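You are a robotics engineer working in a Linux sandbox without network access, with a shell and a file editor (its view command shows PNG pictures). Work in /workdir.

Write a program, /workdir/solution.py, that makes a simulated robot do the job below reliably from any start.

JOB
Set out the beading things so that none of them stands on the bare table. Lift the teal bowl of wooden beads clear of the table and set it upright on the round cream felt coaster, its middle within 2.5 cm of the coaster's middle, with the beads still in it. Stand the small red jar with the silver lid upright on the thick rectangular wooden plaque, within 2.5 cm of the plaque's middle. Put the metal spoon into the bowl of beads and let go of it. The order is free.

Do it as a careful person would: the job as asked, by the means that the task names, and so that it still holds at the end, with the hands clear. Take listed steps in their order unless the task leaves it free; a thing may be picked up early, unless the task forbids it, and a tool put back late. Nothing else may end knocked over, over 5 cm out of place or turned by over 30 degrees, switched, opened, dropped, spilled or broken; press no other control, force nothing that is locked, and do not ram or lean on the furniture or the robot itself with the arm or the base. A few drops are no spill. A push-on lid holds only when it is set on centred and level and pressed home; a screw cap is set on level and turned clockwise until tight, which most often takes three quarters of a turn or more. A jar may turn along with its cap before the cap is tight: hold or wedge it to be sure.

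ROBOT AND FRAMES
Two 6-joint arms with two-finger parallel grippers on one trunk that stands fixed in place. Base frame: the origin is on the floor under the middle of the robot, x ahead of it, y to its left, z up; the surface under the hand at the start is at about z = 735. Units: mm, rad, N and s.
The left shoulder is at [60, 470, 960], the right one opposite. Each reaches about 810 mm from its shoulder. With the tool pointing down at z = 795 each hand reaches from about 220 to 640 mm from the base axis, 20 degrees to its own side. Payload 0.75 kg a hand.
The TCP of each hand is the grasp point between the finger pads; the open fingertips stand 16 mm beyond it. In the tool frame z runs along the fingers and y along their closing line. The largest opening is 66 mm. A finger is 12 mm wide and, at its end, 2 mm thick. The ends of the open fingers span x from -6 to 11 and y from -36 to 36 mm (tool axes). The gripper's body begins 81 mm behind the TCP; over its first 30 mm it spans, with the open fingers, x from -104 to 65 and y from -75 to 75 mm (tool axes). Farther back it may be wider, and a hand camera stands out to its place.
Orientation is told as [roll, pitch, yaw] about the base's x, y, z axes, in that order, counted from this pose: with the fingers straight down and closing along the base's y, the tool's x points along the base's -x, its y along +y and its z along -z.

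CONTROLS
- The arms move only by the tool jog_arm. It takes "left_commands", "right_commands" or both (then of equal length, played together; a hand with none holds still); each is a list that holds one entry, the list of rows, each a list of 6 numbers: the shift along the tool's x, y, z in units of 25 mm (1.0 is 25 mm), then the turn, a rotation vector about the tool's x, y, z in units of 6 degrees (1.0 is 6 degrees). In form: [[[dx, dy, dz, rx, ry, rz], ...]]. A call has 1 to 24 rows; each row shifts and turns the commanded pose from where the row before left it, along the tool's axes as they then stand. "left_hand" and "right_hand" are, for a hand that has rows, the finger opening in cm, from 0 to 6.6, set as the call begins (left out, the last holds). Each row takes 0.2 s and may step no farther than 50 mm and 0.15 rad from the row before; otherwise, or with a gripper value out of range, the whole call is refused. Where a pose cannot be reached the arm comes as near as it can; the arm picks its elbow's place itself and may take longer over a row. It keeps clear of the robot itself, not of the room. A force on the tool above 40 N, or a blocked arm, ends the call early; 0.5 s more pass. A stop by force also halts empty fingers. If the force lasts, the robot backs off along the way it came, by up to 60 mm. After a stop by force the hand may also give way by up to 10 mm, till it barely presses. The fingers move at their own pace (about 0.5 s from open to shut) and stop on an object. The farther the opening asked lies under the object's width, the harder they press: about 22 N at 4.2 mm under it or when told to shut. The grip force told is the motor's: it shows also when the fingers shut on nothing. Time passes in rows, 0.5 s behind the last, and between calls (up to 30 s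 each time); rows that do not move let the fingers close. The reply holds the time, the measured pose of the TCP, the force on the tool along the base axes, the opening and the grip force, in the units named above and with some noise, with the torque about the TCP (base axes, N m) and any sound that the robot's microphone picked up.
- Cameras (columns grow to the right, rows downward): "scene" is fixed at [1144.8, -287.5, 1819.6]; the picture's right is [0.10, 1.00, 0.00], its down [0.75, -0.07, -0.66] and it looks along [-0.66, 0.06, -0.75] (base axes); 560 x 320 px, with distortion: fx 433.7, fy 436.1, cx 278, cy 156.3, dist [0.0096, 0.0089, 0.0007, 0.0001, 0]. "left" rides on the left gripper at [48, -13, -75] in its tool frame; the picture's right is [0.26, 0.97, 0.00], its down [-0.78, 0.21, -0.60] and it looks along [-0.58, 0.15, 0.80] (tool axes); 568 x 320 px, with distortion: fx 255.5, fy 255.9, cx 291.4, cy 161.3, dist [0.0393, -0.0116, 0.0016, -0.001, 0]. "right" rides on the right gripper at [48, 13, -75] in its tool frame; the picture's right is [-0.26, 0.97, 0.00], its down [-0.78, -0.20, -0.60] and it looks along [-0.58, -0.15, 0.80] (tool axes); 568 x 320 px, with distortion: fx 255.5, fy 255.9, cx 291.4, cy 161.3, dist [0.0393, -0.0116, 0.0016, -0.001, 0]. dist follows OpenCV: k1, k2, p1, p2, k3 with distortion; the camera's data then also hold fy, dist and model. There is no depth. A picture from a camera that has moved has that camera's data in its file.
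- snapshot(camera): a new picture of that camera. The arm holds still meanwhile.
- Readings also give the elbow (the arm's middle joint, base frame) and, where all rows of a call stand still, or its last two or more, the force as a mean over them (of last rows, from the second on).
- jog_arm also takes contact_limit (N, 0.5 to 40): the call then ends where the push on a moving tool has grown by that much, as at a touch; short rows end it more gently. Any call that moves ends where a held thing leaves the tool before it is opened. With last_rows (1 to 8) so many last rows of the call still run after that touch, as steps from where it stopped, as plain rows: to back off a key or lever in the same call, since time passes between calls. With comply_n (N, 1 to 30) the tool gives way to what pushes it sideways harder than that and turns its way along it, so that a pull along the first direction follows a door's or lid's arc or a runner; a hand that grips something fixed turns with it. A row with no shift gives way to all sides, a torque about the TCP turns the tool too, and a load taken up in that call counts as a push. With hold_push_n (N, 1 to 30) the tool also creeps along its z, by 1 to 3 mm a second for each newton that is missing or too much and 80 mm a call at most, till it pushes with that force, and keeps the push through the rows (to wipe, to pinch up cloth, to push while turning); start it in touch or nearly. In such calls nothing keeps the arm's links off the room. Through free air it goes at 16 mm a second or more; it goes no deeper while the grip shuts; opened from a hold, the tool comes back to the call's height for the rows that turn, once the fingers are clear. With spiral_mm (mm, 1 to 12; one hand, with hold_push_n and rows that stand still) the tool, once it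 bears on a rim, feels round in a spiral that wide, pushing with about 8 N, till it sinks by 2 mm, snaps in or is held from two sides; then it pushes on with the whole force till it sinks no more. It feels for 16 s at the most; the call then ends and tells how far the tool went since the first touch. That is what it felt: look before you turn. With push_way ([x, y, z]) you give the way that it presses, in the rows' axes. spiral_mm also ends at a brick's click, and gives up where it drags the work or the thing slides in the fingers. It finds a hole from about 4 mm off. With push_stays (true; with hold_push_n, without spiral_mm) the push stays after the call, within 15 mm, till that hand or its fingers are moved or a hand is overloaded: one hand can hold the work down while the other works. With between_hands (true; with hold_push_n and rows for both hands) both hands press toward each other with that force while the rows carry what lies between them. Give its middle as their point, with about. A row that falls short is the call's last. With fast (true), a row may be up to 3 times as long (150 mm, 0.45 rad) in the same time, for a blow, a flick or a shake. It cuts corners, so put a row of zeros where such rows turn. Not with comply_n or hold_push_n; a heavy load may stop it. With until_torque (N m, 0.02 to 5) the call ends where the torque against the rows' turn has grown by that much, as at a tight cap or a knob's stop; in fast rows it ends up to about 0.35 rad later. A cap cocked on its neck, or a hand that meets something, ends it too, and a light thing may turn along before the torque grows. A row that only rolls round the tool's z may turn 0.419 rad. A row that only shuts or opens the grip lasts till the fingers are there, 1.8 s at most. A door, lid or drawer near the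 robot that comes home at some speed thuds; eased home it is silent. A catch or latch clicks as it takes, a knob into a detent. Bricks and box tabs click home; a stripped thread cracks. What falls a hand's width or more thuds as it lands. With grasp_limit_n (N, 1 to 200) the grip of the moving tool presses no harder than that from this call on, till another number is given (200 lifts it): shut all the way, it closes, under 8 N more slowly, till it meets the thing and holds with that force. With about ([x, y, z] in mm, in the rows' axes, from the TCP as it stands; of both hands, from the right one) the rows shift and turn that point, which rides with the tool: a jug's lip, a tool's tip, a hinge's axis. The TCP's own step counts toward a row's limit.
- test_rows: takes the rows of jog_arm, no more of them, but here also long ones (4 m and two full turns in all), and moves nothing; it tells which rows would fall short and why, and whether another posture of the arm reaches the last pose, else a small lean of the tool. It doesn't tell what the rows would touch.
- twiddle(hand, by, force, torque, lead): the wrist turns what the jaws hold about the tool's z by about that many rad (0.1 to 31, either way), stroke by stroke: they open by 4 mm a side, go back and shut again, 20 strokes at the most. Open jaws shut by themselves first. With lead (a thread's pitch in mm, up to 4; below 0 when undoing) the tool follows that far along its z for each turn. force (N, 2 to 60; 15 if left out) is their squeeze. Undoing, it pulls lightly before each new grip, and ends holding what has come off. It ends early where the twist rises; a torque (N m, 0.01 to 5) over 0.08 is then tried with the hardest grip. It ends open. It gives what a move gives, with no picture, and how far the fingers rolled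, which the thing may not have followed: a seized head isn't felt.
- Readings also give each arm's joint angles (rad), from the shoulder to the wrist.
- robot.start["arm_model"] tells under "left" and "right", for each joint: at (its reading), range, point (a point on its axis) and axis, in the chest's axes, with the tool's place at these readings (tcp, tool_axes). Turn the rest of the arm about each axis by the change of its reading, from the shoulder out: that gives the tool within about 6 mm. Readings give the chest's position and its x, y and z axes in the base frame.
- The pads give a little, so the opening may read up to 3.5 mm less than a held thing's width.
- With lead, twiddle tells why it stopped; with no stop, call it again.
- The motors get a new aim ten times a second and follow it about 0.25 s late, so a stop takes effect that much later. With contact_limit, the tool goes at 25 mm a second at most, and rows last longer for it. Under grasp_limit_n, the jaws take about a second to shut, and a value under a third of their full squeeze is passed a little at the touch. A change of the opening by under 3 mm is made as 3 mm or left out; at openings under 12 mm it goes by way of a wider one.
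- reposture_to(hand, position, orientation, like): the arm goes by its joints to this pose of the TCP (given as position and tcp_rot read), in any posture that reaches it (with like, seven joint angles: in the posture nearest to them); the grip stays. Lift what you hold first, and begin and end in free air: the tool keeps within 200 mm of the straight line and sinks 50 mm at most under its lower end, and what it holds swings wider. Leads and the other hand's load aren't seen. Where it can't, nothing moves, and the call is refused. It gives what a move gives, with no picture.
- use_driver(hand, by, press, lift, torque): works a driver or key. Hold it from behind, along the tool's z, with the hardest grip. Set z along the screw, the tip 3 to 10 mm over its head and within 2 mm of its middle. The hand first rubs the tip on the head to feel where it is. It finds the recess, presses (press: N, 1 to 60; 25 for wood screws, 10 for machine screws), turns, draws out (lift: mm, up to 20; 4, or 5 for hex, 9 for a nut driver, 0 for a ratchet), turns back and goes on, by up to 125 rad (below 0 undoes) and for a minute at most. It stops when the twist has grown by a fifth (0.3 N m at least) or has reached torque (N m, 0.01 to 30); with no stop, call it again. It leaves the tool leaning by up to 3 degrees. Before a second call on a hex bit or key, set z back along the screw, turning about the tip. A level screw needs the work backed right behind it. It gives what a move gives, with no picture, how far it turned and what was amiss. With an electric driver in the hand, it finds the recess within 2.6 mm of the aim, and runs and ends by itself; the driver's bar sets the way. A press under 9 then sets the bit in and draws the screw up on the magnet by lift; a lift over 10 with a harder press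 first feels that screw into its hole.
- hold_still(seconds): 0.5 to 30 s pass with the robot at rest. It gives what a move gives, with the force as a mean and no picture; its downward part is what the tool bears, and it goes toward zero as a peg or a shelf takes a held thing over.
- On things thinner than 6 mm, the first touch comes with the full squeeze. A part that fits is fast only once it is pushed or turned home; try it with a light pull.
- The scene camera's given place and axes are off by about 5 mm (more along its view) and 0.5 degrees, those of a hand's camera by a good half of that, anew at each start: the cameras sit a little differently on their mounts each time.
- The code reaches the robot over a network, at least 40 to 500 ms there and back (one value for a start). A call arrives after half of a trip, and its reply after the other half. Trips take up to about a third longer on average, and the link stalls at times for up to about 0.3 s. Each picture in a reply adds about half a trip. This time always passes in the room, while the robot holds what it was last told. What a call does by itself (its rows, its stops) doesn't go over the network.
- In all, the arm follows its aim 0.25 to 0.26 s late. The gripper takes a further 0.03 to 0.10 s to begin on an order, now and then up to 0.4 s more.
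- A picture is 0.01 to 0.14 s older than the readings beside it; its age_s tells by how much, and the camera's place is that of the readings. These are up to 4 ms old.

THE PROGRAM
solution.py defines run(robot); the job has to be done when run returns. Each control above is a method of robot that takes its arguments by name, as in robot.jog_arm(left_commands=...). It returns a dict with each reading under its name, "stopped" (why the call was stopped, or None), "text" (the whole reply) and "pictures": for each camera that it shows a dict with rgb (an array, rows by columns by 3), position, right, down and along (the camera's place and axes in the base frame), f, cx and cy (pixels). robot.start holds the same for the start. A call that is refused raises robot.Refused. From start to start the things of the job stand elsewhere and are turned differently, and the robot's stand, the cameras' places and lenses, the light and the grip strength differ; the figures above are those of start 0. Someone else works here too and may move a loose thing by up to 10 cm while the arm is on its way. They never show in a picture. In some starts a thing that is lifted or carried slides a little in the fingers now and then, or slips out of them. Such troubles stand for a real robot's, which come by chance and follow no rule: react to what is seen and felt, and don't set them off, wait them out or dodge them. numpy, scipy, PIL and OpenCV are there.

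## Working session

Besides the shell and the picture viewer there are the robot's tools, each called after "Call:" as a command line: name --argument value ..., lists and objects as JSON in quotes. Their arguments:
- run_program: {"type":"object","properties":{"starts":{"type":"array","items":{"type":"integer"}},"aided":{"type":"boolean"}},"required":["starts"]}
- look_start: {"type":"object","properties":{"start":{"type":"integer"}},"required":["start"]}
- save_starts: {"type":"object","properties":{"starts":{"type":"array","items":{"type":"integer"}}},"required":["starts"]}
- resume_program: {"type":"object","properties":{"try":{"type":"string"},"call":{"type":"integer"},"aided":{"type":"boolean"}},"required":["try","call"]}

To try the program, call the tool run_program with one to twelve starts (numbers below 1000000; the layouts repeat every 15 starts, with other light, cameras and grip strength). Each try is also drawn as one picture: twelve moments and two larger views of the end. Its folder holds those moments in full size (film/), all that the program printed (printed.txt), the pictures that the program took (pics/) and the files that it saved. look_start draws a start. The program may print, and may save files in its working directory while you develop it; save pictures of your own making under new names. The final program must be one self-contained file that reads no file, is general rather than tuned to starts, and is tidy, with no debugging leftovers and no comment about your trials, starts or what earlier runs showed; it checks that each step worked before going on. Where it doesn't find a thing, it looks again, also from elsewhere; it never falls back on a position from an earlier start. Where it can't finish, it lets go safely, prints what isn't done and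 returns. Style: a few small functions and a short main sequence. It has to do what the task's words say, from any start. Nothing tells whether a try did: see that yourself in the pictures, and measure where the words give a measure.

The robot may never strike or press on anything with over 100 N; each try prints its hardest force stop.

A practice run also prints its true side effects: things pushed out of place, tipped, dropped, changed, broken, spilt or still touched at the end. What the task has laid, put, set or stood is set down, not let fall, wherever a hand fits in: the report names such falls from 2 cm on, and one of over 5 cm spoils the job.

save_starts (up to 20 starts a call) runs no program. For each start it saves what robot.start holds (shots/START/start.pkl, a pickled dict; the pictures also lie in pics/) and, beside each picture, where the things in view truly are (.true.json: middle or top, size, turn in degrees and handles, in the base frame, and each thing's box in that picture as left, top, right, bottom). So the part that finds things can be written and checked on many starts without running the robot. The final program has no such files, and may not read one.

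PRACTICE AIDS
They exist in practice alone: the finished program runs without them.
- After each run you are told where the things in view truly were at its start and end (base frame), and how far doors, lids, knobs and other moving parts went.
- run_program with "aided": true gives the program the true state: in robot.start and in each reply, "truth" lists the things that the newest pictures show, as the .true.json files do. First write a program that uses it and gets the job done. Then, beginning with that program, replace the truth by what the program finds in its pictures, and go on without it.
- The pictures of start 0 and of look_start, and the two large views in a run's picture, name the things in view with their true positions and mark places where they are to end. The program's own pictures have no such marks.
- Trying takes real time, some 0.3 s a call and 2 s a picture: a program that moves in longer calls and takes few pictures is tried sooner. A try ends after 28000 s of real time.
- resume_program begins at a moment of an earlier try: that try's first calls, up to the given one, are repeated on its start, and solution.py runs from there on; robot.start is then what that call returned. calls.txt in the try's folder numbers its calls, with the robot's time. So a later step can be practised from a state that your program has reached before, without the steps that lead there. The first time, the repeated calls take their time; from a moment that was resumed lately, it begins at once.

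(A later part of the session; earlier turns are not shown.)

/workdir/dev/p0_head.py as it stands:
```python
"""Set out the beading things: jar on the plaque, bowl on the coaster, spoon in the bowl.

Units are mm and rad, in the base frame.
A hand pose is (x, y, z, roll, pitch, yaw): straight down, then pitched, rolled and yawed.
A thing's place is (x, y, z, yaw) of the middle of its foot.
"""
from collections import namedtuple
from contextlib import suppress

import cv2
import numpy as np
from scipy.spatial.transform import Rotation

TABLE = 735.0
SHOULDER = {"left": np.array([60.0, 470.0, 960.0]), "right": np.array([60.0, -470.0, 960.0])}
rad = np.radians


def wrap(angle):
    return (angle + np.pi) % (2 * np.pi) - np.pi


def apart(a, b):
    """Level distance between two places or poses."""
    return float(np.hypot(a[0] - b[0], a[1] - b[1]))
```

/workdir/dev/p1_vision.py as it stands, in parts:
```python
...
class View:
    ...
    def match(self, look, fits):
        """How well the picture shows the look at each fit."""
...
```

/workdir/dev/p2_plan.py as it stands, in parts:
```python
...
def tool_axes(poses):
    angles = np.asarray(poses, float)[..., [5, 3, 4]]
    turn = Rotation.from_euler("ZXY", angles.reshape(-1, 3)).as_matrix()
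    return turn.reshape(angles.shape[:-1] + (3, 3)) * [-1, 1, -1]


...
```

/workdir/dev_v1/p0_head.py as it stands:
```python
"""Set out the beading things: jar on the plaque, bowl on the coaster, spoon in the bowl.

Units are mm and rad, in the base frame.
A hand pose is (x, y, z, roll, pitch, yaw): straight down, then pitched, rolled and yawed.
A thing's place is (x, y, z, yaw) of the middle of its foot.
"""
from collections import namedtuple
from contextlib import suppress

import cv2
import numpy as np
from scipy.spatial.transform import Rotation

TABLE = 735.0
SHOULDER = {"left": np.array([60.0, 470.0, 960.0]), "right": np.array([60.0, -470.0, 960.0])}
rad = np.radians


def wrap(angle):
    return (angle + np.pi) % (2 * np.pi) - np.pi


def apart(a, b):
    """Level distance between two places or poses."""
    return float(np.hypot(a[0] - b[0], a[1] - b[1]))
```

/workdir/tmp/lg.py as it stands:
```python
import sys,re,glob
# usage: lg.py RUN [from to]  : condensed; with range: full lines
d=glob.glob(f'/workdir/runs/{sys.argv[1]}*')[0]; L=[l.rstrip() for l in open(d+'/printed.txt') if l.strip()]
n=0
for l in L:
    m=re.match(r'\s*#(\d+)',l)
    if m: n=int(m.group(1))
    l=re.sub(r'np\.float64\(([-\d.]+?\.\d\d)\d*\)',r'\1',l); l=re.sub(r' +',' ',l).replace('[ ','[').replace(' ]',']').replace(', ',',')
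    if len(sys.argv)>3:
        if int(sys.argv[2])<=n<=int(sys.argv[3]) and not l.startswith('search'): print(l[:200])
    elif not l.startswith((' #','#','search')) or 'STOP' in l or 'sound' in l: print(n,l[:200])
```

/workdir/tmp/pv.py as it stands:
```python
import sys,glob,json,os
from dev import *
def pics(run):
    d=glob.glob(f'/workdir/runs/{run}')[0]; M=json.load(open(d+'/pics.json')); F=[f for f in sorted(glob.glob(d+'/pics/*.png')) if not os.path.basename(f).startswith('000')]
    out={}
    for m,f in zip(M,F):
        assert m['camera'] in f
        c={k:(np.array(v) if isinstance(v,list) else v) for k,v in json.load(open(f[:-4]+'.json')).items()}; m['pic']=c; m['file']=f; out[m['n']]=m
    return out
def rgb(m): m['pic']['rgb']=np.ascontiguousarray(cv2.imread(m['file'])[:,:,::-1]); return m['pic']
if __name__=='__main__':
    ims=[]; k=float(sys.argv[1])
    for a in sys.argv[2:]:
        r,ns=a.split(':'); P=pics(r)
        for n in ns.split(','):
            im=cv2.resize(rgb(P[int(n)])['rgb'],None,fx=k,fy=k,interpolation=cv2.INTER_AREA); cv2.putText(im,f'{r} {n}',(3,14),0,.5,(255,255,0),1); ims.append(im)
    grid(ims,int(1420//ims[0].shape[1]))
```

```bash
cd /workdir/tmp; sed -i "s#runs/{sys.argv\[1\]}\*#runs/{sys.argv[1]}#" lg.py; cat > t_err.py <<'E'
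from t_h import *
import re
r=sys.argv[1]; P=pics(r); n=0
for l in open(f'/workdir/runs/{r}/printed.txt'):
    m=re.match(r'\s*#(\d+)',l)
    if m: n=int(m.group(1))
    m=re.match(r'sight (\w+) .*\] ([\d.]+) +err \[(.*?)\] z ([-\d.]+)',l)
    if m:
        p=P[n]; s=p['camera']; rot=p['reading'][s+'_tcp_rot']; pos=np.array(p['reading'][s+'_position']); yaw,roll,pitch=Rotation.from_euler('xyz',rot).as_euler('ZXY')
        e=np.array([float(v) for v in m.group(3).split()]); b=np.arctan2(*(pos-SHOULDER[s])[[1,0]])
        R=lambda a: np.array([[np.cos(a),np.sin(a)],[-np.sin(a),np.cos(a)]])
        lean=R(b)@tool_axes(np.r_[pos,roll,pitch,yaw])[:2,2]
        print(n,s[0],m.group(1).ljust(8),pos.round(),'rpy',np.degrees([roll,pitch,yaw]).round(),'lean rad/tan',np.degrees(lean).round(),'err rad/tan',(R(b)@e).round(),'tool',(R(yaw)@e).round(),'z',m.group(4))
E
python t_err.py 013_start3; python lg.py 013_start5 176 199 | cut -c1-150
```

```text
8 r plaque   [546. -72. 857.] rpy [ -1. -22.  45.] lean rad/tan [21.  1.] err rad/tan [3. 4.] tool [3. 3.] z 5.9
12 r jar      [ 383. -241.  881.] rpy [ -1. -18. -60.] lean rad/tan [ -3. -18.] err rad/tan [10.  5.] tool [-6. 10.] z -0.9
24 r plaque   [541. -74. 855.] rpy [ -0. -21.  45.] lean rad/tan [21.  2.] err rad/tan [3. 3.] tool [3. 3.] z 6.1
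28 r jar      [ 285. -232.  884.] rpy [ -0. -19. -45.] lean rad/tan [ -1. -18.] err rad/tan [14.  9.] tool [-9. 13.] z -1.3
31 r jar      [ 296. -232.  836.] rpy [ -0. -24. -45.] lean rad/tan [ -0. -23.] err rad/tan [10. 12.] tool [-12.  10.] z -2.2
96 r jar      [544. -63. 865.] rpy [  0. -22.  45.] lean rad/tan [22.  2.] err rad/tan [10.  6.] tool [10.  5.] z 4.8
101 r coaster  [ 296. -235.  848.] rpy [22.  6. 15.] lean rad/tan [ 5. 22.] err rad/tan [ 4. -8.] tool [ 7. -6.] z 1.1
105 r bowl     [332.  -6. 885.] rpy [-20.   7. 134.] lean rad/tan [ 17. -12.] err rad/tan [10. 12.] tool [15. -7.] z 4.9
107 r bowl     [324.  22. 840.] rpy [-24.   7. 136.] lean rad/tan [ 20. -13.] err rad/tan [10. 16.] tool [18. -5.] z 6.3
184 r bowl     [ 277. -163.  866.] rpy [-22.   7.  30.] lean rad/tan [-15. -16.] err rad/tan [13. 11.] tool [ 7. 16.] z -0.4
192 r bowl     [ 385. -190.  905.] rpy [ 20.   8. 134.] lean rad/tan [-19.  -9.] err rad/tan [13.  7.] tool [  7. -13.] z -2.8
194 r bowl     [ 375. -176.  852.] rpy [ 23.   7. 136.] lean rad/tan [-22.  -8.] err rad/tan [10.  7.] tool [  7. -11.] z -3.9
264 r bowl     [ 364. -340.  868.] rpy [ 21.   7. -15.] lean rad/tan [ 7. 20.] err rad/tan [ 0. -5.] tool [ 3. -4.] z 0.5
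270 r coaster  [ 334. -235.  848.] rpy [23.  7. 45.] lean rad/tan [-9. 21.] err rad/tan [  4. -11.] tool [  4. -11.] z -0.3
273 r bowl     [ 391. -245.  890.] rpy [-19.   7.   0.] lean rad/tan [-16. -12.] err rad/tan [11.  7.] tool [ 6. 12.] z -1.6
275 r bowl     [ 384. -241.  839.] rpy [-24.   7.  -0.] lean rad/tan [-19. -15.] err rad/tan [9. 9.] tool [ 2. 12.] z -1.8
343 r bowl     [ 281. -164.  864.] rpy [-22.   7.  30.] lean rad/tan [-15. -17.] err rad/tan [12. 11.] tool [ 6. 15.] z 0.5
350 r bowl     [ 386. -242.  904.] rpy [19.  7. 89.] lean rad/tan [-19.   5.] err rad/tan [9. 2.] tool [ 7. -6.] z -2.3
352 r bowl     [ 371. -226.  851.] rpy [23.  7. 91.] lean rad/tan [-22.   8.] err rad/tan [9. 2.] tool [ 7. -6.] z -4.9
416 r bowl     [ 453. -302.  863.] rpy [21.  6. 30.] lean rad/tan [-9. 20.] err rad/tan [ 3. -2.] tool [ 2. -2.] z -3.5
421 r coaster  [ 313. -246.  850.] rpy [22.  6. 15.] lean rad/tan [ 4. 22.] err rad/tan [ 2. -3.] tool [ 3. -2.] z 1.6
424 r bowl     [ 404. -277.  888.] rpy [ 20.   7. -30.] lean rad/tan [13. 16.] err rad/tan [-2. -2.] tool [ 1. -2.] z 2.1
427 r bowl     [ 405. -274.  835.] rpy [ 24.   7. -30.] lean rad/tan [16. 17.] err rad/tan [-2. -4.] tool [ 2. -4.] z 0.1
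495 r bowl     [ 304. -237.  868.] rpy [22.  7. 15.] lean rad/tan [ 5. 22.] err rad/tan [-2. -2.] tool [-1. -2.] z -1.4
501 l spoon    [492. 140. 860.] rpy [  0.  -7. -31.] lean rad/tan [7. 1.] err rad/tan [6. 2.] tool [6. 1.] z -3.8
503 l spoon    [501. 126. 810.] rpy [  0.  -9. -27.] lean rad/tan [8. 2.] err rad/tan [5. 4.] tool [6. 2.] z -4.7
575 l spoon    [339.  48. 864.] rpy [ -1.  -7. -75.] lean rad/tan [ 6. -3.] err rad/tan [-3. -7.] tool [-0. -8.] z 0.9
580 r bowl     [ 312. -204.  870.] rpy [-7. 15. 63.] lean rad/tan [-12. -11.] err rad/tan [ 9. 10.] tool [11.  7.] z 1.5
583 r spoon    [349. -20. 858.] rpy [-6.  5. 99.] lean rad/tan [ 0. -7.] err rad/tan [21. 12.] tool [23. -5.] z 2.3
585 r spoon    [346.  -1. 810.] rpy [ -7.   3. 101.] lean rad/tan [ 3. -7.] err rad/tan [19. 15.] tool [24. -2.] z 1.9
 #176 r t237.0 n3 [519.5,13.1,803.1] [26 25 -76] F [5.3,5.8,2.2] w 29.6 0.0
 #177 r t237.8 n1 [520.4,11.4,801.0] [27 24 -76] F [5.4,5.0,4.1] w 29.6 0.0
 #178 r t238.7 n1 [521.1,11.0,799.8] [27 25 -77] F [-0.2,0.6,4.9] w 29.6 0.0
 #179 r t239.5 n1 [521.4,10.8,796.9] [27 25 -77] F [0.2,1.2,5.2] w 29.6 0.0
 #180 r t240.4 n1 [520.3,9.0,790.0] [26 24 -77] F [-16.6,-15.4,2.9] w 29.6 0.0
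 #181 r t241.2 n1 [521.1,10.5,787.7] [26 24 -77] F [-9.2,-7.7,5.0] w 29.6 0.0
 #182 r t242.1 n1 [521.3,10.0,782.9] [26 24 -77] F [-15.0,-14.0,5.4] w 29.6 0.1
 #183 r t242.9 n1 [521.6,10.3,780.3] [26 24 -77] F [-15.9,-14.9,5.0] w 29.6 0.1
 #184 r t243.8 n1 [525.1,11.9,782.4] [27 25 -77] F [1.5,2.3,3.6] w 29.6 0.0
 #185 r t244.6 n1 [524.2,11.0,777.9] [27 25 -77] F [-8.6,-6.4,3.8] w 29.6 0.1
 #186 r t245.5 n1 [523.5,10.6,775.3] [27 25 -77] F [-0.9,-1.0,5.2] w 29.6 0.1
 #187 r t246.3 n1 [523.0,9.8,770.5] [26 24 -77] F [-6.9,-6.1,5.0] w 29.6 0.0
 #188 r t247.3 n1 [522.7,9.3,766.5] [26 24 -77] F [-8.6,-9.2,5.6] w 29.6 0.1
 #189 r t248.1 n1 [522.1,9.1,761.8] [26 24 -77] F [-14.5,-14.2,6.4] w 29.6 0.1
 #190 r t249.0 n1 [522.1,9.0,759.5] [26 24 -77] F [-15.3,-14.3,6.2] w 29.6 0.1
 #191 r t249.8 n1 [522.8,10.7,757.0] [27 25 -77] F [-9.7,-9.3,5.4] w 29.6 0.0
 #192 r t250.7 n1 [523.5,11.3,756.9] [27 25 -77] F [-4.9,-3.8,7.3] w 29.6 0.1
 #193 r t251.5 n1 [523.8,11.8,756.8] [27 25 -77] F [-9.9,-8.2,9.5] w 29.6 0.1
 #194 r t252.4 n1 [523.8,11.8,756.7] [27 25 -77] F [-15.4,-16.9,11.4] w 29.6 0.1
lower [10.3 5.6 3.3 0.8 0.7 0.6 0.5] [6.2 5.4 7.3 9.5 11.4] 5.300000000000001 19
 #195 r t254.1 n4 [524.6,11.8,755.9] [27 25 -77] F [-12.3,-11.2,9.1] w 14.0 1.2
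 #196 r t255.0 n1 [525.1,12.5,755.5] [28 25 -76] F [-12.0,-11.8,11.0] w 14.0 1.2
grasp spoon [522.38 10.68 748.02 0.42 0.47 -1.55] [2.72 1.82 7.48 0.02 0.01 -0.01]
 #197 r t256.6 n4 [523.4,12.1,749.4] [27 25 -76] F [-6.3,-5.9,5.1] w 0.0 24.1 HELD spoon [12. 3. 16.] tilt 13
 #198 r t258.3 n4 [531.2,11.1,756.8] [28 25 -76] F [-1.0,-3.4,6.3] w 29.2 0.0
Trying again: the spoon is not in the fingers
 #199 r t259.2 n1 [530.7,10.9,756.8] [28 25 -76] F [14.9,13.6,0.0] w 28.8 0.0
```

```bash
cd /workdir && wc -l dev/*.py && cat dev/p0_head.py dev/p1_vision.py
```

```text
    7 dev/build.py
   27 dev/p0_head.py
  205 dev/p1_vision.py
  208 dev/p2_plan.py
  354 dev/p3_job.py
   71 dev/p9_dev.py
  872 total
"""Set out the beading things: jar on the plaque, bowl on the coaster, spoon in the bowl.

Units are mm and rad, in the base frame.
A hand pose is (x, y, z, roll, pitch, yaw): straight down, then pitched, rolled and yawed.
A thing's place is (x, y, z, yaw) of the middle of its foot.
"""
from collections import namedtuple
from contextlib import suppress

import cv2
import numpy as np
from scipy.spatial.transform import Rotation

TABLE = 735.0
SHOULDER = {"left": np.array([60.0, 470.0, 960.0]), "right": np.array([60.0, -470.0, 960.0])}
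rad = np.radians


def wrap(angle):
    return (angle + np.pi) % (2 * np.pi) - np.pi


def apart(a, b):
    """Level distance between two places or poses."""
    return float(np.hypot(a[0] - b[0], a[1] - b[1]))


# ---------------------------------------------------------------- seeing

def ring(radius, z, count=24, start=0.0, end=360.0):
    angles = rad(start + (end - start) * (np.arange(count) + 0.5) / count)
    return np.c_[radius * np.cos(angles), radius * np.sin(angles), np.full(count, z)]


def disc(radius, z):
    return np.vstack([ring(radius, z, 12), ring(0.6 * radius, z, 8), ring(0.2 * radius, z, 3)])


def line(a, b, count=8):
    return np.linspace(a, b, count)


def frame(x, y, z):
    corners = [(x, y, z), (-x, y, z), (-x, -y, z), (x, -y, z), (x, y, z)]
    return [line(a, b, 10)[1:-1] for a, b in zip(corners, corners[1:])]


def mirrored(points):
    return [points, points * [1, -1, 1]]


# A thing's look in its own axes. period: the turn that brings it back to itself (0: round, x toward the camera);
# mark: a cue that shows near its middle, and the height of that; outlines with their weight;
# patches: (cue, points, weight); least: the score that counts as seen.
Look = namedtuple("Look", "period mark outlines weight patches least")
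STEM = line((18, 0, 8), (-66, 0, 6), 16)
HANDLE = line((-42, 0, 50), (-86, 0, 68), 14)  # the stem of a spoon that lies in the bowl, in the bowl's axes
ROUND_SPOON = np.vstack([*mirrored(STEM + [0, 13, 0]), ring(1, 1, 10, -130, 130) * [34, 23, 8] + [46, 0, 0],
                         line((-78, 0, 5), (-90, 0, 5), 5)])
LOOKS = {
    "bowl": Look(0, ("wood", 22), [ring(69, 56, 40, 80, 280), ring(67, 56, 24, -80, 80)], 0.8,
                 [("wood", disc(24, 22), 0.3), ("wood", ring(58, 50), -0.3), ("teal", ring(62, 53), 0.3),
                  ("teal", ring(78, 56, 16, 90, 270), -0.2)], 0.7),
    "coaster": Look(0, ("pink", 12), [ring(50, 12, 40)], 0.8,
                    [("pink", disc(22, 12), 0.5), ("pink", ring(44, 12), -0.5), ("thin", ring(42, 12), -0.3),
                     ("plain", ring(44, 12), 0.1)], 0.65),
    "jar": Look(0, ("red", 45), [ring(26, 66, 32), ring(26, 55, 8, -70, 70), ring(24.5, 0, 8, -70, 70),
                                 *mirrored(line((0, 25, 4), (0, 25, 30), 4))], 0.9,
                [("red", np.vstack([ring(24, z, 7, -65, 65) for z in (8, 25, 42, 49)]), 0.4),
                 ("red", disc(18, 66), -0.15), ("red", ring(38, 0, 9, -70, 70), -0.3),
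                 ("plain", ring(38, 0, 9, -70, 70), 0.1)], 0.6),
    "plaque": Look(np.pi, ("tan", 16), frame(59, 41.5, 16), 0.8,
                   [("tan", np.vstack([disc(20, 16), *frame(50, 33, 16)]), 0.4),
                    ("wood", np.vstack(frame(76, 58, 8)), -0.3), ("plain", np.vstack(frame(76, 58, 8)), 0.2)], 0.9),
    "spoon": Look(2 * np.pi, ("thin", 8), [ring(1, 1, 20, -150, 150) * [24, 14, 10] + [46, 0, 0],
                                           *mirrored(line((18, 2.2, 8), (-66, 4.2, 6), 16))], 0.6,
                  [("thin", STEM, 0.4), ("metal", disc(1, 1) * [20, 11, 7] + [46, 0, 0], 0.4),
                   ("thin", ROUND_SPOON, -0.8), ("plain", ROUND_SPOON, 0.3)], 1.0),
    "handle": Look(2 * np.pi, ("wood", 22), mirrored(HANDLE + [0, 3.5, 0]), 0.5,
                   [("thin", HANDLE, 0.3), ("thin", np.vstack(mirrored(HANDLE + [0, 13, 0])), -0.3),
                    ("teal", HANDLE[1:7], -0.5), ("teal", np.vstack(mirrored(HANDLE[1:7] + [0, 12, 0])), 0.5),
                    ("teal", ring(60, 52), 0.3), ("wood", disc(24, 22), 0.2)], 0.95),
    "bare table": Look(0, None, [ring(60, 0)], 0.0, [("plain", disc(100, 0), 1), ("thin", disc(100, 0), -1)], 0.75),
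    "caddy": Look(0, ("dark", 60), [ring(156, 157, 48, 70, 290)], 0.8,
                  [("dark", ring(155, 157, 48, 70, 290), 0.4), ("dark", ring(170, 157, 40, 70, 290), -0.4),
                   ("thin", ring(144, 157, 40, 70, 290), 0.2), ("thin", ring(173, 157, 40, 70, 290), -0.2),
                   ("dark", np.vstack([disc(100, 130), disc(110, 30)]), 0.2),
                   ("dark", ring(190, 10, 12, -70, 70), -0.2)], 0.6),
}


def ramp(values, low, high):
    return np.clip((values - low) / (high - low), 0, 1)


def blur(image, sigma):
    return cv2.GaussianBlur(image, (0, 0), sigma)


def square(size):
    return np.ones((int(size) | 1,) * 2, np.uint8)


class View:
    """One picture, turned into maps of colour cues (relative to the table's colour) and of edge directions."""

    def __init__(self, picture, fingertips=None):
        self.camera, self.fingertips = picture, fingertips
        self.pixel = (picture["position"][2] - TABLE) / picture["f"] * 1.25
        logs = np.log(blur(picture["rgb"].astype(np.float32), 0.7) + 8)
        light = logs.mean(2)
        r, g, b = np.moveaxis(logs - np.median(logs[light > np.percentile(light, 75)], 0), 2, 0)
        red, blue, light = r - g, b - g, (r + g + b) / 3
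        hidden = self.big_dark_things(light < -1.35)
        shade = cv2.morphologyEx(light, cv2.MORPH_BLACKHAT, square(36 / self.pixel))
        fine = square(max(5, 14 / self.pixel))
        thin = cv2.morphologyEx(light, cv2.MORPH_CLOSE, fine) - cv2.morphologyEx(light, cv2.MORPH_OPEN, fine)
        cues = {
            "wood": ramp(-blue, 0.1, 0.24) * ramp(red, 0.0, 0.1) * ramp(red, 0.5, 0.38),
            "tan": ramp(red - blue, 0.05, 0.4) * ramp(-blue, 0.02, 0.1) * ramp(light, -1.1, -0.8),
            "teal": ramp(-red, 0.0, 0.12),
            "red": ramp(red, 0.06, 0.3) * ramp(blue, -0.28, -0.16) * ramp(light, -0.1, -0.4),
            "pink": ramp(red, 0.1, 0.22) * ramp(abs(blue), 0.25, 0.15) * ramp(light, -0.9, -0.6),
            "plain": ramp(abs(red), 0.25, 0.15) * ramp(abs(blue), 0.3, 0.2) * ramp(light, -1.1, -0.8),
            "metal": ramp(shade, 0.15, 0.6) * ramp(np.hypot(red, blue), 0.45, 0.3),
            "thin": ramp(thin, 0.06, 0.35),
        }
        self.cues = {name: blur((cue * ~hidden).astype(np.float32), 0.6) for name, cue in cues.items()}
        self.cues["dark"] = blur(ramp(-light, 0.4, 1.0), 0.6)
        dx, dy = (cv2.Sobel(logs, -1, *order, scale=1 / 8) for order in ((1, 0), (0, 1)))
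        xx, yy, xy = ((a * b).mean(2) for a, b in ((dx, dx), (dy, dy), (dx, dy)))
        gain = (~hidden | (fingertips is None)) / (xx + yy + 0.025 ** 2)
        self.edges = blur(np.dstack([yy - xx, -2 * xy]) * gain[..., None], 1.0)

    @staticmethod
    def big_dark_things(dark):
        """The robot's own parts and the caddy, which hide what lies behind them."""
        solid = cv2.morphologyEx(dark.astype(np.uint8), cv2.MORPH_OPEN, square(5))
        _, labels, stats, _ = cv2.connectedComponentsWithStats(solid)
        big = (stats[:, cv2.CC_STAT_AREA] > 2000)[labels] & (solid > 0)
        return cv2.dilate(big.astype(np.uint8), square(7)) > 0

    def blank(self, place, cylinders):
        """Wipes out what a thing covers, so that nothing else is found there."""
        cover = np.zeros(self.edges.shape[:2], np.uint8)
        for radius, height in cylinders:
            points = self.project(np.vstack([ring(0.85 * radius, 0), ring(radius + 5, height)]) + place[:3])
            cv2.fillConvexPoly(cover, cv2.convexHull(points.astype(np.int32)), 1)
        for image in (self.edges, *self.cues.values()):
            image[cover > 0] = 0

    def project(self, points):
        camera = self.camera
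        x, y, z = np.moveaxis((points - camera["position"]) @ np.array(
            [camera["right"], camera["down"], camera["along"]]).T, -1, 0)
        x, y = (np.clip(v / np.maximum(z, 1), -1.6, 1.6) for v in (x, y))
        k1, k2, p1, p2, k3 = camera.get("dist", (0,) * 5)
        r = x * x + y * y
        gain = 1 + r * (k1 + r * (k2 + r * k3))
        u = camera["cx"] + camera["f"] * (x * gain + 2 * p1 * x * y + p2 * (r + 2 * x * x))
        v = camera["cy"] + camera.get("fy", camera["f"]) * (y * gain + p1 * (r + 2 * y * y) + 2 * p2 * x * y)
        return np.stack([u, v], -1).astype(np.float32)

    def pixels(self, look, points, fits):
        """Where the points show for each fit (x, y, z, yaw, and the hand's unknown lean about x and y)."""
        toward = self.camera["position"][:2] - fits[:, :2]
        yaw = fits[:, 3:4] if look.period else np.arctan2(toward[:, 1:], toward[:, :1])
        x, y, z = points.T
        world = fits[:, None, :3] + np.stack([x * np.cos(yaw) - y * np.sin(yaw), x * np.sin(yaw) + y * np.cos(yaw),
                                              z + 0 * yaw], -1)
        if self.fingertips is not None:
            world += np.cross((fits[:, [4, 5, 5]] * [1, 1, 0])[:, None], world - self.fingertips)
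        return self.project(world)

    def match(self, look, fits):
        """How well the picture shows the look at each fit."""
        def sample(image, pixels):
            return cv2.remap(image, pixels, None, cv2.INTER_LINEAR)

        along = []
        for outline in look.outlines:
            pixels = self.pixels(look, outline, fits)
            du, dv = np.moveaxis(np.gradient(pixels, axis=1), -1, 0)
            way = np.stack([du * du - dv * dv, 2 * du * dv], -1) / (du * du + dv * dv + 1e-6)[..., None]
            along.append((sample(self.edges, pixels) * way).sum(-1))
        score = look.weight * np.hstack(along).mean(1)
        for cue, points, weight in look.patches:
            score += weight * sample(self.cues[cue], self.pixels(look, points, fits)).mean(1)
        return score

    def find(self, look, spots, z, yaws=None):
        """The best place of the look at or near the spots (x, y), and its score."""
        cue, height = look.mark
        marks = cv2.dilate(self.cues[cue], square(24 / self.pixel))
        marked = [cv2.remap(marks, self.project(np.c_[part, np.full(len(part), z + height)][None]), None,
                            cv2.INTER_LINEAR)[0] > 0.2 for part in np.array_split(spots, len(spots) // 9000 + 1)]
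        spots = spots[np.concatenate(marked)]
        fits = np.c_[spots, np.full(len(spots), z), np.zeros((len(spots), 3))]
        if yaws is None:
            yaws = np.arange(0, look.period, rad(9)) if look.period else [0.0]
        fits = np.vstack([fits + [0, 0, 0, yaw, 0, 0] for yaw in yaws])
        if not len(fits):
            return None, 0.0
        scores = np.concatenate([self.match(look, part) for part in np.array_split(fits, len(fits) // 4000 + 1)])
        found = []
        for _ in range(4):
            best = fits[scores.argmax()]
            found.append(self.refine(look, best))
            scores[(np.hypot(*(fits - best)[:, :2].T) < 12) & (abs(wrap(fits[:, 3] - best[3])) < 1)] = -9
        return max(found, key=lambda result: result[1])

    def refine(self, look, fit):
        """Shrinking random search round a fit. A hand camera's height and lean are only roughly known."""
        doubt = np.array([4.0, 0.05, 0.05]) * (self.fingertips is not None)
        spread = np.array([4, 4, doubt[0], 0.07, *doubt[1:] * 0.6])
        random, prior = np.random.default_rng(0), fit[[2, 4, 5]]
        for _ in range(14):
            fits = fit + spread * random.normal(size=(200, 6))
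            scores = self.match(look, fits) - 0.012 * (((fits[:, [2, 4, 5]] - prior) / (doubt + 1e-9)) ** 2).sum(1)
            elite = fits[np.argsort(-scores)[:12]]
            fit, spread = elite.mean(0), 0.5 * spread + 0.6 * elite.std(0)
        return fit[:4], float(scores.max())


def grid(centre, half_x, half_y, step):
    x, y = np.meshgrid(np.arange(-half_x, half_x + 1, step), np.arange(-half_y, half_y + 1, step))
    return np.c_[x.ravel(), y.ravel()] + centre[:2]


WORKTOP = grid(np.array([480.0, 0.0]), 260, 560, 4)
```

```bash
cd /workdir && cat dev/p2_plan.py
```

```text
# ---------------------------------------------------------------- planning

# Upright cylinders (radius, height) that enclose each thing. "handle" is the spoon's end on the bowl's rim.
BULK = {
    "jar": [(27, 66)], "bowl": [(70, 56)], "coaster": [(50, 12)], "plaque": [(72, 16)], "spoon": [(70, 14)],
    "handle": [(28, 82)], "caddy": [(160, 162), (145, 225), (50, 385)],
}
# Balls (x, y, z, radius) that enclose the hand, in tool axes.
FINGERS = [(0, s * y, z, r) for s in (-1, 1) for y, z, r in ((30, -5, 10), (40, -35, 17), (50, -65, 22))]
BODY = ([(x, y, -101, 22) for x in (-15, 15) for y in (-55, 0, 55)]
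        + [(48, 0, -90, 27), (-50, 0, -105, 32), (-80, 0, -110, 32), (0, 0, -150, 42), (0, 0, -200, 48)])


def tool_axes(poses):
    angles = np.asarray(poses, float)[..., [5, 3, 4]]
    turn = Rotation.from_euler("ZXY", angles.reshape(-1, 3)).as_matrix()
    return turn.reshape(angles.shape[:-1] + (3, 3)) * [-1, 1, -1]


def shifted(poses, shift):
    return poses + np.concatenate([shift, np.zeros_like(shift)], -1)


def raised(poses, height):
    return shifted(poses, np.array([0.0, 0.0, height]))


def backed(poses, distance):
    """The poses drawn back along the fingers."""
    return shifted(poses, -distance * tool_axes(poses)[..., 2])


def viewpoint(poses, place, height):
    """The poses raised, and turned about the wrist so that the hand's camera has the thing at the place in view."""
    wrist = backed(raised(poses, height), 200)
    x, y, z = np.moveaxis(place[:3] + [0, 0, 20] - wrist[..., :3], -1, 0)
    cos, sin = np.cos(poses[..., 5]), np.sin(poses[..., 5])
    wrist[..., 3] = np.arctan2(y * cos - x * sin, -z)
    wrist[..., 4] = rad(7) - np.arctan2(x * cos + y * sin, np.hypot(y * cos - x * sin, z))
    aimed = backed(wrist, -200)
    aimed[..., 2] = poses[..., 2] + height
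    return aimed


# How each thing is handled. grips: hand poses in the thing's own axes, each with a handicap;
# rest: its (x, y, z, tip) on its base; balls: its bulk in its own axes; opening and held: finger widths.
Handling = namedtuple("Handling", "base grips rest balls opening held")
HANDLING = {
    "jar": Handling(
        "plaque",
        [(backed(np.array([0, 0, 55, 0, p, 0]), -15), (p + 0.2) ** 2 * 8) for p in rad(np.arange(-45, 1, 7.5))],
        (0, 0, 16, 0), [(0, 0, 22, 30), (0, 0, 45, 30)], 66, (42, 56)),
    "bowl": Handling(
        "coaster",
        [((0, -s * 64, 43, s * rad(16), p, 0), p ** 2 * 12) for s in (-1, 1) for p in rad([-24, -12, 0, 12, 24])],
        (0, 0, 12, 0), [(42 * np.cos(a), 42 * np.sin(a), 32, 32) for a in rad(np.arange(0, 360, 45))], 50, (1.5, 9)),
    "spoon": Handling(
        "bowl",
        [(backed(np.array([x, 0, 0, r, p, y]), 16), r ** 2 * 25 + p ** 2 * 4 + abs(x + 18) / 25 + y / 6)
         for x in (-30, -18, -6, 6) for r in rad(np.arange(-40, 41, 8))
         for p in rad(np.arange(-54, 55, 9)) for y in (0, np.pi)],
        (-25, 0, 38, rad(22)), [(x, 0, 10, 14) for x in (-58, -20, 20, 56)], 30, (0.8, 12)),
}
YAWS = rad(np.arange(0, 360, 15))
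INFEASIBLE = 1000.0
RANDOM = np.random.default_rng(0)
CARRY, HOVER = 54.0, 38.0  # heights of a load over the table and over its goal
NEAR, FAR = 58.0, 110.0  # how far the hand is raised to look
Plan = namedtuple("Plan", "cost name side grip pick_yaw put_yaw spot")


def holding(place, yaws, grips, rest=(0, 0, 0, 0)):
    """Hand poses [yaw, grip] that hold a thing at a place, or at its rest on a base at that place."""
    grips = np.array(grips, float).reshape(-1, 6)
    turn = Rotation.from_euler("z", np.reshape(yaws, (-1, 1))).as_matrix()
    tip = Rotation.from_euler("y", rest[3]).as_matrix()
    points = place[:3] + np.einsum("nij,gj->ngi", turn, grips[:, :3] @ tip.T + rest[:3])
    axes = (turn @ tip)[:, None] @ tool_axes(grips) * [-1, 1, -1]
    angles = Rotation.from_matrix(axes.reshape(-1, 3, 3)).as_euler("ZXY")[:, [1, 2, 0]]
    return np.concatenate([points, angles.reshape(points.shape)], -1)


def posture(side, poses, axes):
    """Elbow, wrist and the slack to each of the arm's limits (below zero: beyond it)."""
    fingers = axes[..., 2]
    wrist = poses[..., :3] - 200 * fingers
    arm = wrist - SHOULDER[side]
    out, rise = np.hypot(arm[..., 0], arm[..., 1]), arm[..., 2]
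    span = np.hypot(out, rise)
    slope = np.arctan2(rise, out) + np.arccos(np.clip((306 ** 2 + span ** 2 - 300 ** 2) / (612 * span), -1, 1))
    elbow = SHOULDER[side] + 306 * np.dstack([np.cos(slope) * arm[..., 0] / out, np.cos(slope) * arm[..., 1] / out,
                                              np.sin(slope)]).reshape(wrist.shape)
    forearm = (wrist - elbow) / np.linalg.norm(wrist - elbow, axis=-1, keepdims=True)
    hinge = np.cross(forearm, fingers)
    level = (hinge[..., 1] * arm[..., 0] - hinge[..., 0] * arm[..., 1]) / out
    bend = np.arctan2(level, (forearm * fingers).sum(-1))
    spin = np.arctan2((hinge * axes[..., 0]).sum(-1), (hinge * axes[..., 1]).sum(-1))
    reach = np.where(rise < 46, 302 + np.sqrt(np.maximum(300 ** 2 - (rise - 46) ** 2, 0)),
                     np.sqrt(np.maximum(604 ** 2 - rise ** 2, 0)))
    slack = [(reach - out - 13) / 9, (reach - out - 13) / 14, (out - 150) / 25, (bend - 0.25) / 0.12, (2.1 - bend) / 0.1,
             np.minimum((2.9 - abs(spin)) / 0.12, 4.5 - abs(spin))]
    return elbow, wrist, slack


def clearance(centres, radii, places, floor=False):
    """Least gap between balls [..., ball] and the things, the robot's platform and maybe the table."""
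    x, y, z = np.moveaxis(centres, -1, 0)
    gaps = [np.hypot(np.maximum(x - 160, 0), np.maximum(z - 833, 0))]
    if floor:
        gaps.append(z - TABLE)
    for name, place in places.items():
        off = np.hypot(x - place[0], y - place[1])
        gaps += [np.hypot(np.maximum(off - r, 0), np.maximum(z - place[2] - h, 0)) for r, h in BULK[name]]
    return (np.min(gaps, axis=0) - radii).min(-1)


def strain(side, poses, places, touched=(), load=()):
    """Cost of each pose: it grows near the arm's limits and near things that are not to be touched."""
    axes = tool_axes(poses)
    elbow, wrist, slack = posture(side, poses, axes)
    others = {name: place for name, place in places.items() if name not in touched}
    for balls, things, floor in ((FINGERS + list(load), others, False), (BODY, places, True)):
        balls = np.array(balls, float)
        centres = poses[..., None, :3] + np.einsum("...ij,bj->...bi", axes, balls[:, :3])
        slack.append((clearance(centres, balls[:, 3], things, floor) - 4) / 14)
    slack.append((clearance(np.linspace(elbow, wrist, 5, axis=-2), 45, places) - 4) / 20)
    slack = np.array(slack)
    return (5 * np.exp(-np.maximum(slack, 0)) + (slack < 0) * INFEASIBLE * (1 - slack)).sum(0)


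def load_balls(plan):
    """The held thing's bulk in tool axes."""
    return [(*(tool_axes(plan.grip).T @ (ball[:3] - plan.grip[:3])), ball[3]) for ball in HANDLING[plan.name].balls]


def without(places, *names):
    return {name: place for name, place in places.items() if name not in names}


def pick_costs(side, name, grips, places):
    """The yaws at which the thing can be taken, and the cost [yaw, grip] of that."""
    yaws = places[name][3:] if name == "spoon" else YAWS
    poses = holding(places[name], yaws, grips)
    stages = np.array([poses, raised(poses, NEAR), *(viewpoint(poses, places[name], d) for d in (NEAR, FAR))])
    return yaws, strain(side, stages, places, touched=(name, "coaster", "plaque")).max(0)


def put_costs(side, name, grips, places, spot=None):
    """The cost [yaw, grip] of setting the thing on its base, or at a spot on the table."""
    base = HANDLING[name].base
    place, rest = (places[base], HANDLING[name].rest) if spot is None else (spot, (0, 0, 0, 0))
    poses = holding(place, YAWS, grips, rest)
    stages = np.array([poses, raised(poses, NEAR), viewpoint(poses, place, NEAR)])
    costs = strain(side, stages, without(places, name, "handle"), touched=(base,) * (spot is None)).max(0)
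    if base == "bowl" and spot is None:  # fingers that lean far would meet its rim
        costs += INFEASIBLE * (np.hypot(1.4 * poses[..., 3], poses[..., 4]) > rad(43))
    return costs


def choose(name, places, spots=(None,), sides=tuple(SHOULDER), whim=0.0):
    """The cheapest way to bring the thing to its base, or to one of the spots. A whim varies the choice."""
    grips, handicaps = (np.array(column) for column in zip(*HANDLING[name].grips))
    plans = []
    for side in sides:
        yaws, picks = pick_costs(side, name, grips, places)
        picks += handicaps + whim * RANDOM.random(picks.shape)
        fit = np.argsort(picks.min(0))[:120 // len(spots) + 8]
        for spot in spots:
            puts = put_costs(side, name, grips[fit], places, spot)
            costs = picks.min(0)[fit] + puts.min(0)
            best = costs.argmin()
            further = 0 if spot is None else apart(spot, places.get(HANDLING[name].base, spot)) / 100
            plans.append(Plan(costs[best] + further, name, side, grips[fit[best]], yaws[picks[:, fit[best]].argmin()],
                              YAWS[puts[:, best].argmin()], spot))
    return min(plans, key=lambda plan: plan.cost)


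def polar(side, pose, order="XYZ"):
    """A pose as seen from the shoulder: bearing, distance, height and three angles."""
    x, y = pose[:2] - SHOULDER[side][:2]
    bearing = np.arctan2(y, x)
    turn = Rotation.from_euler("ZXY", [pose[5] - bearing, pose[3], pose[4]])
    return np.r_[bearing, np.hypot(x, y), pose[2], turn.as_euler(order)]


def between(side, start, goal, count, detour=(0, 0, 0), keep_level=False):
    """Poses from start to goal that swing round the shoulder, with a detour in bearing, distance and height."""
    order, share = "ZXY" if keep_level else "XYZ", np.linspace(0, 1, count + 1)[:, None]
    path = (1 - share) * polar(side, start, order) + share * polar(side, goal, order)
    bearing, distance, z = (path[:, :3] + np.minimum(1, 4 * np.minimum(share, 1 - share)) * detour).T
    yaw, roll, pitch = Rotation.from_euler(order, path[:, 3:]).as_euler("ZXY").T
    x, y = SHOULDER[side][:2]
    return np.c_[x + distance * np.cos(bearing), y + distance * np.sin(bearing), z, roll, pitch, yaw + bearing]


def route(side, start, goal, places, load=None):
    """The easiest free path. A load, given by its plan, is kept low, so that it cannot fall far."""
    detours = np.array([(swing, out, up) for swing in (0, -0.25, 0.25) for out in (0, -50, 50, -100, 100, -160)
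                        for up in (0, 20, 45, 90, 140)])
    keep_level = load is not None and load.name != "spoon"
    paths = np.array([between(side, start, goal, 16, detour, keep_level) for detour in detours])
    if load:
        costs = strain(side, paths[:, 1:-1], without(places, load.name, "handle"), load=load_balls(load))
    else:
        costs = strain(side, paths[:, 1:-1], places)
    fuss = abs(detours - [0, 0, 0 if load else 20]) @ [6, 0.015, 0.15 if load else 0.01]
    return paths[(costs.max(1) + costs.mean(1) + fuss).argmin()]
```

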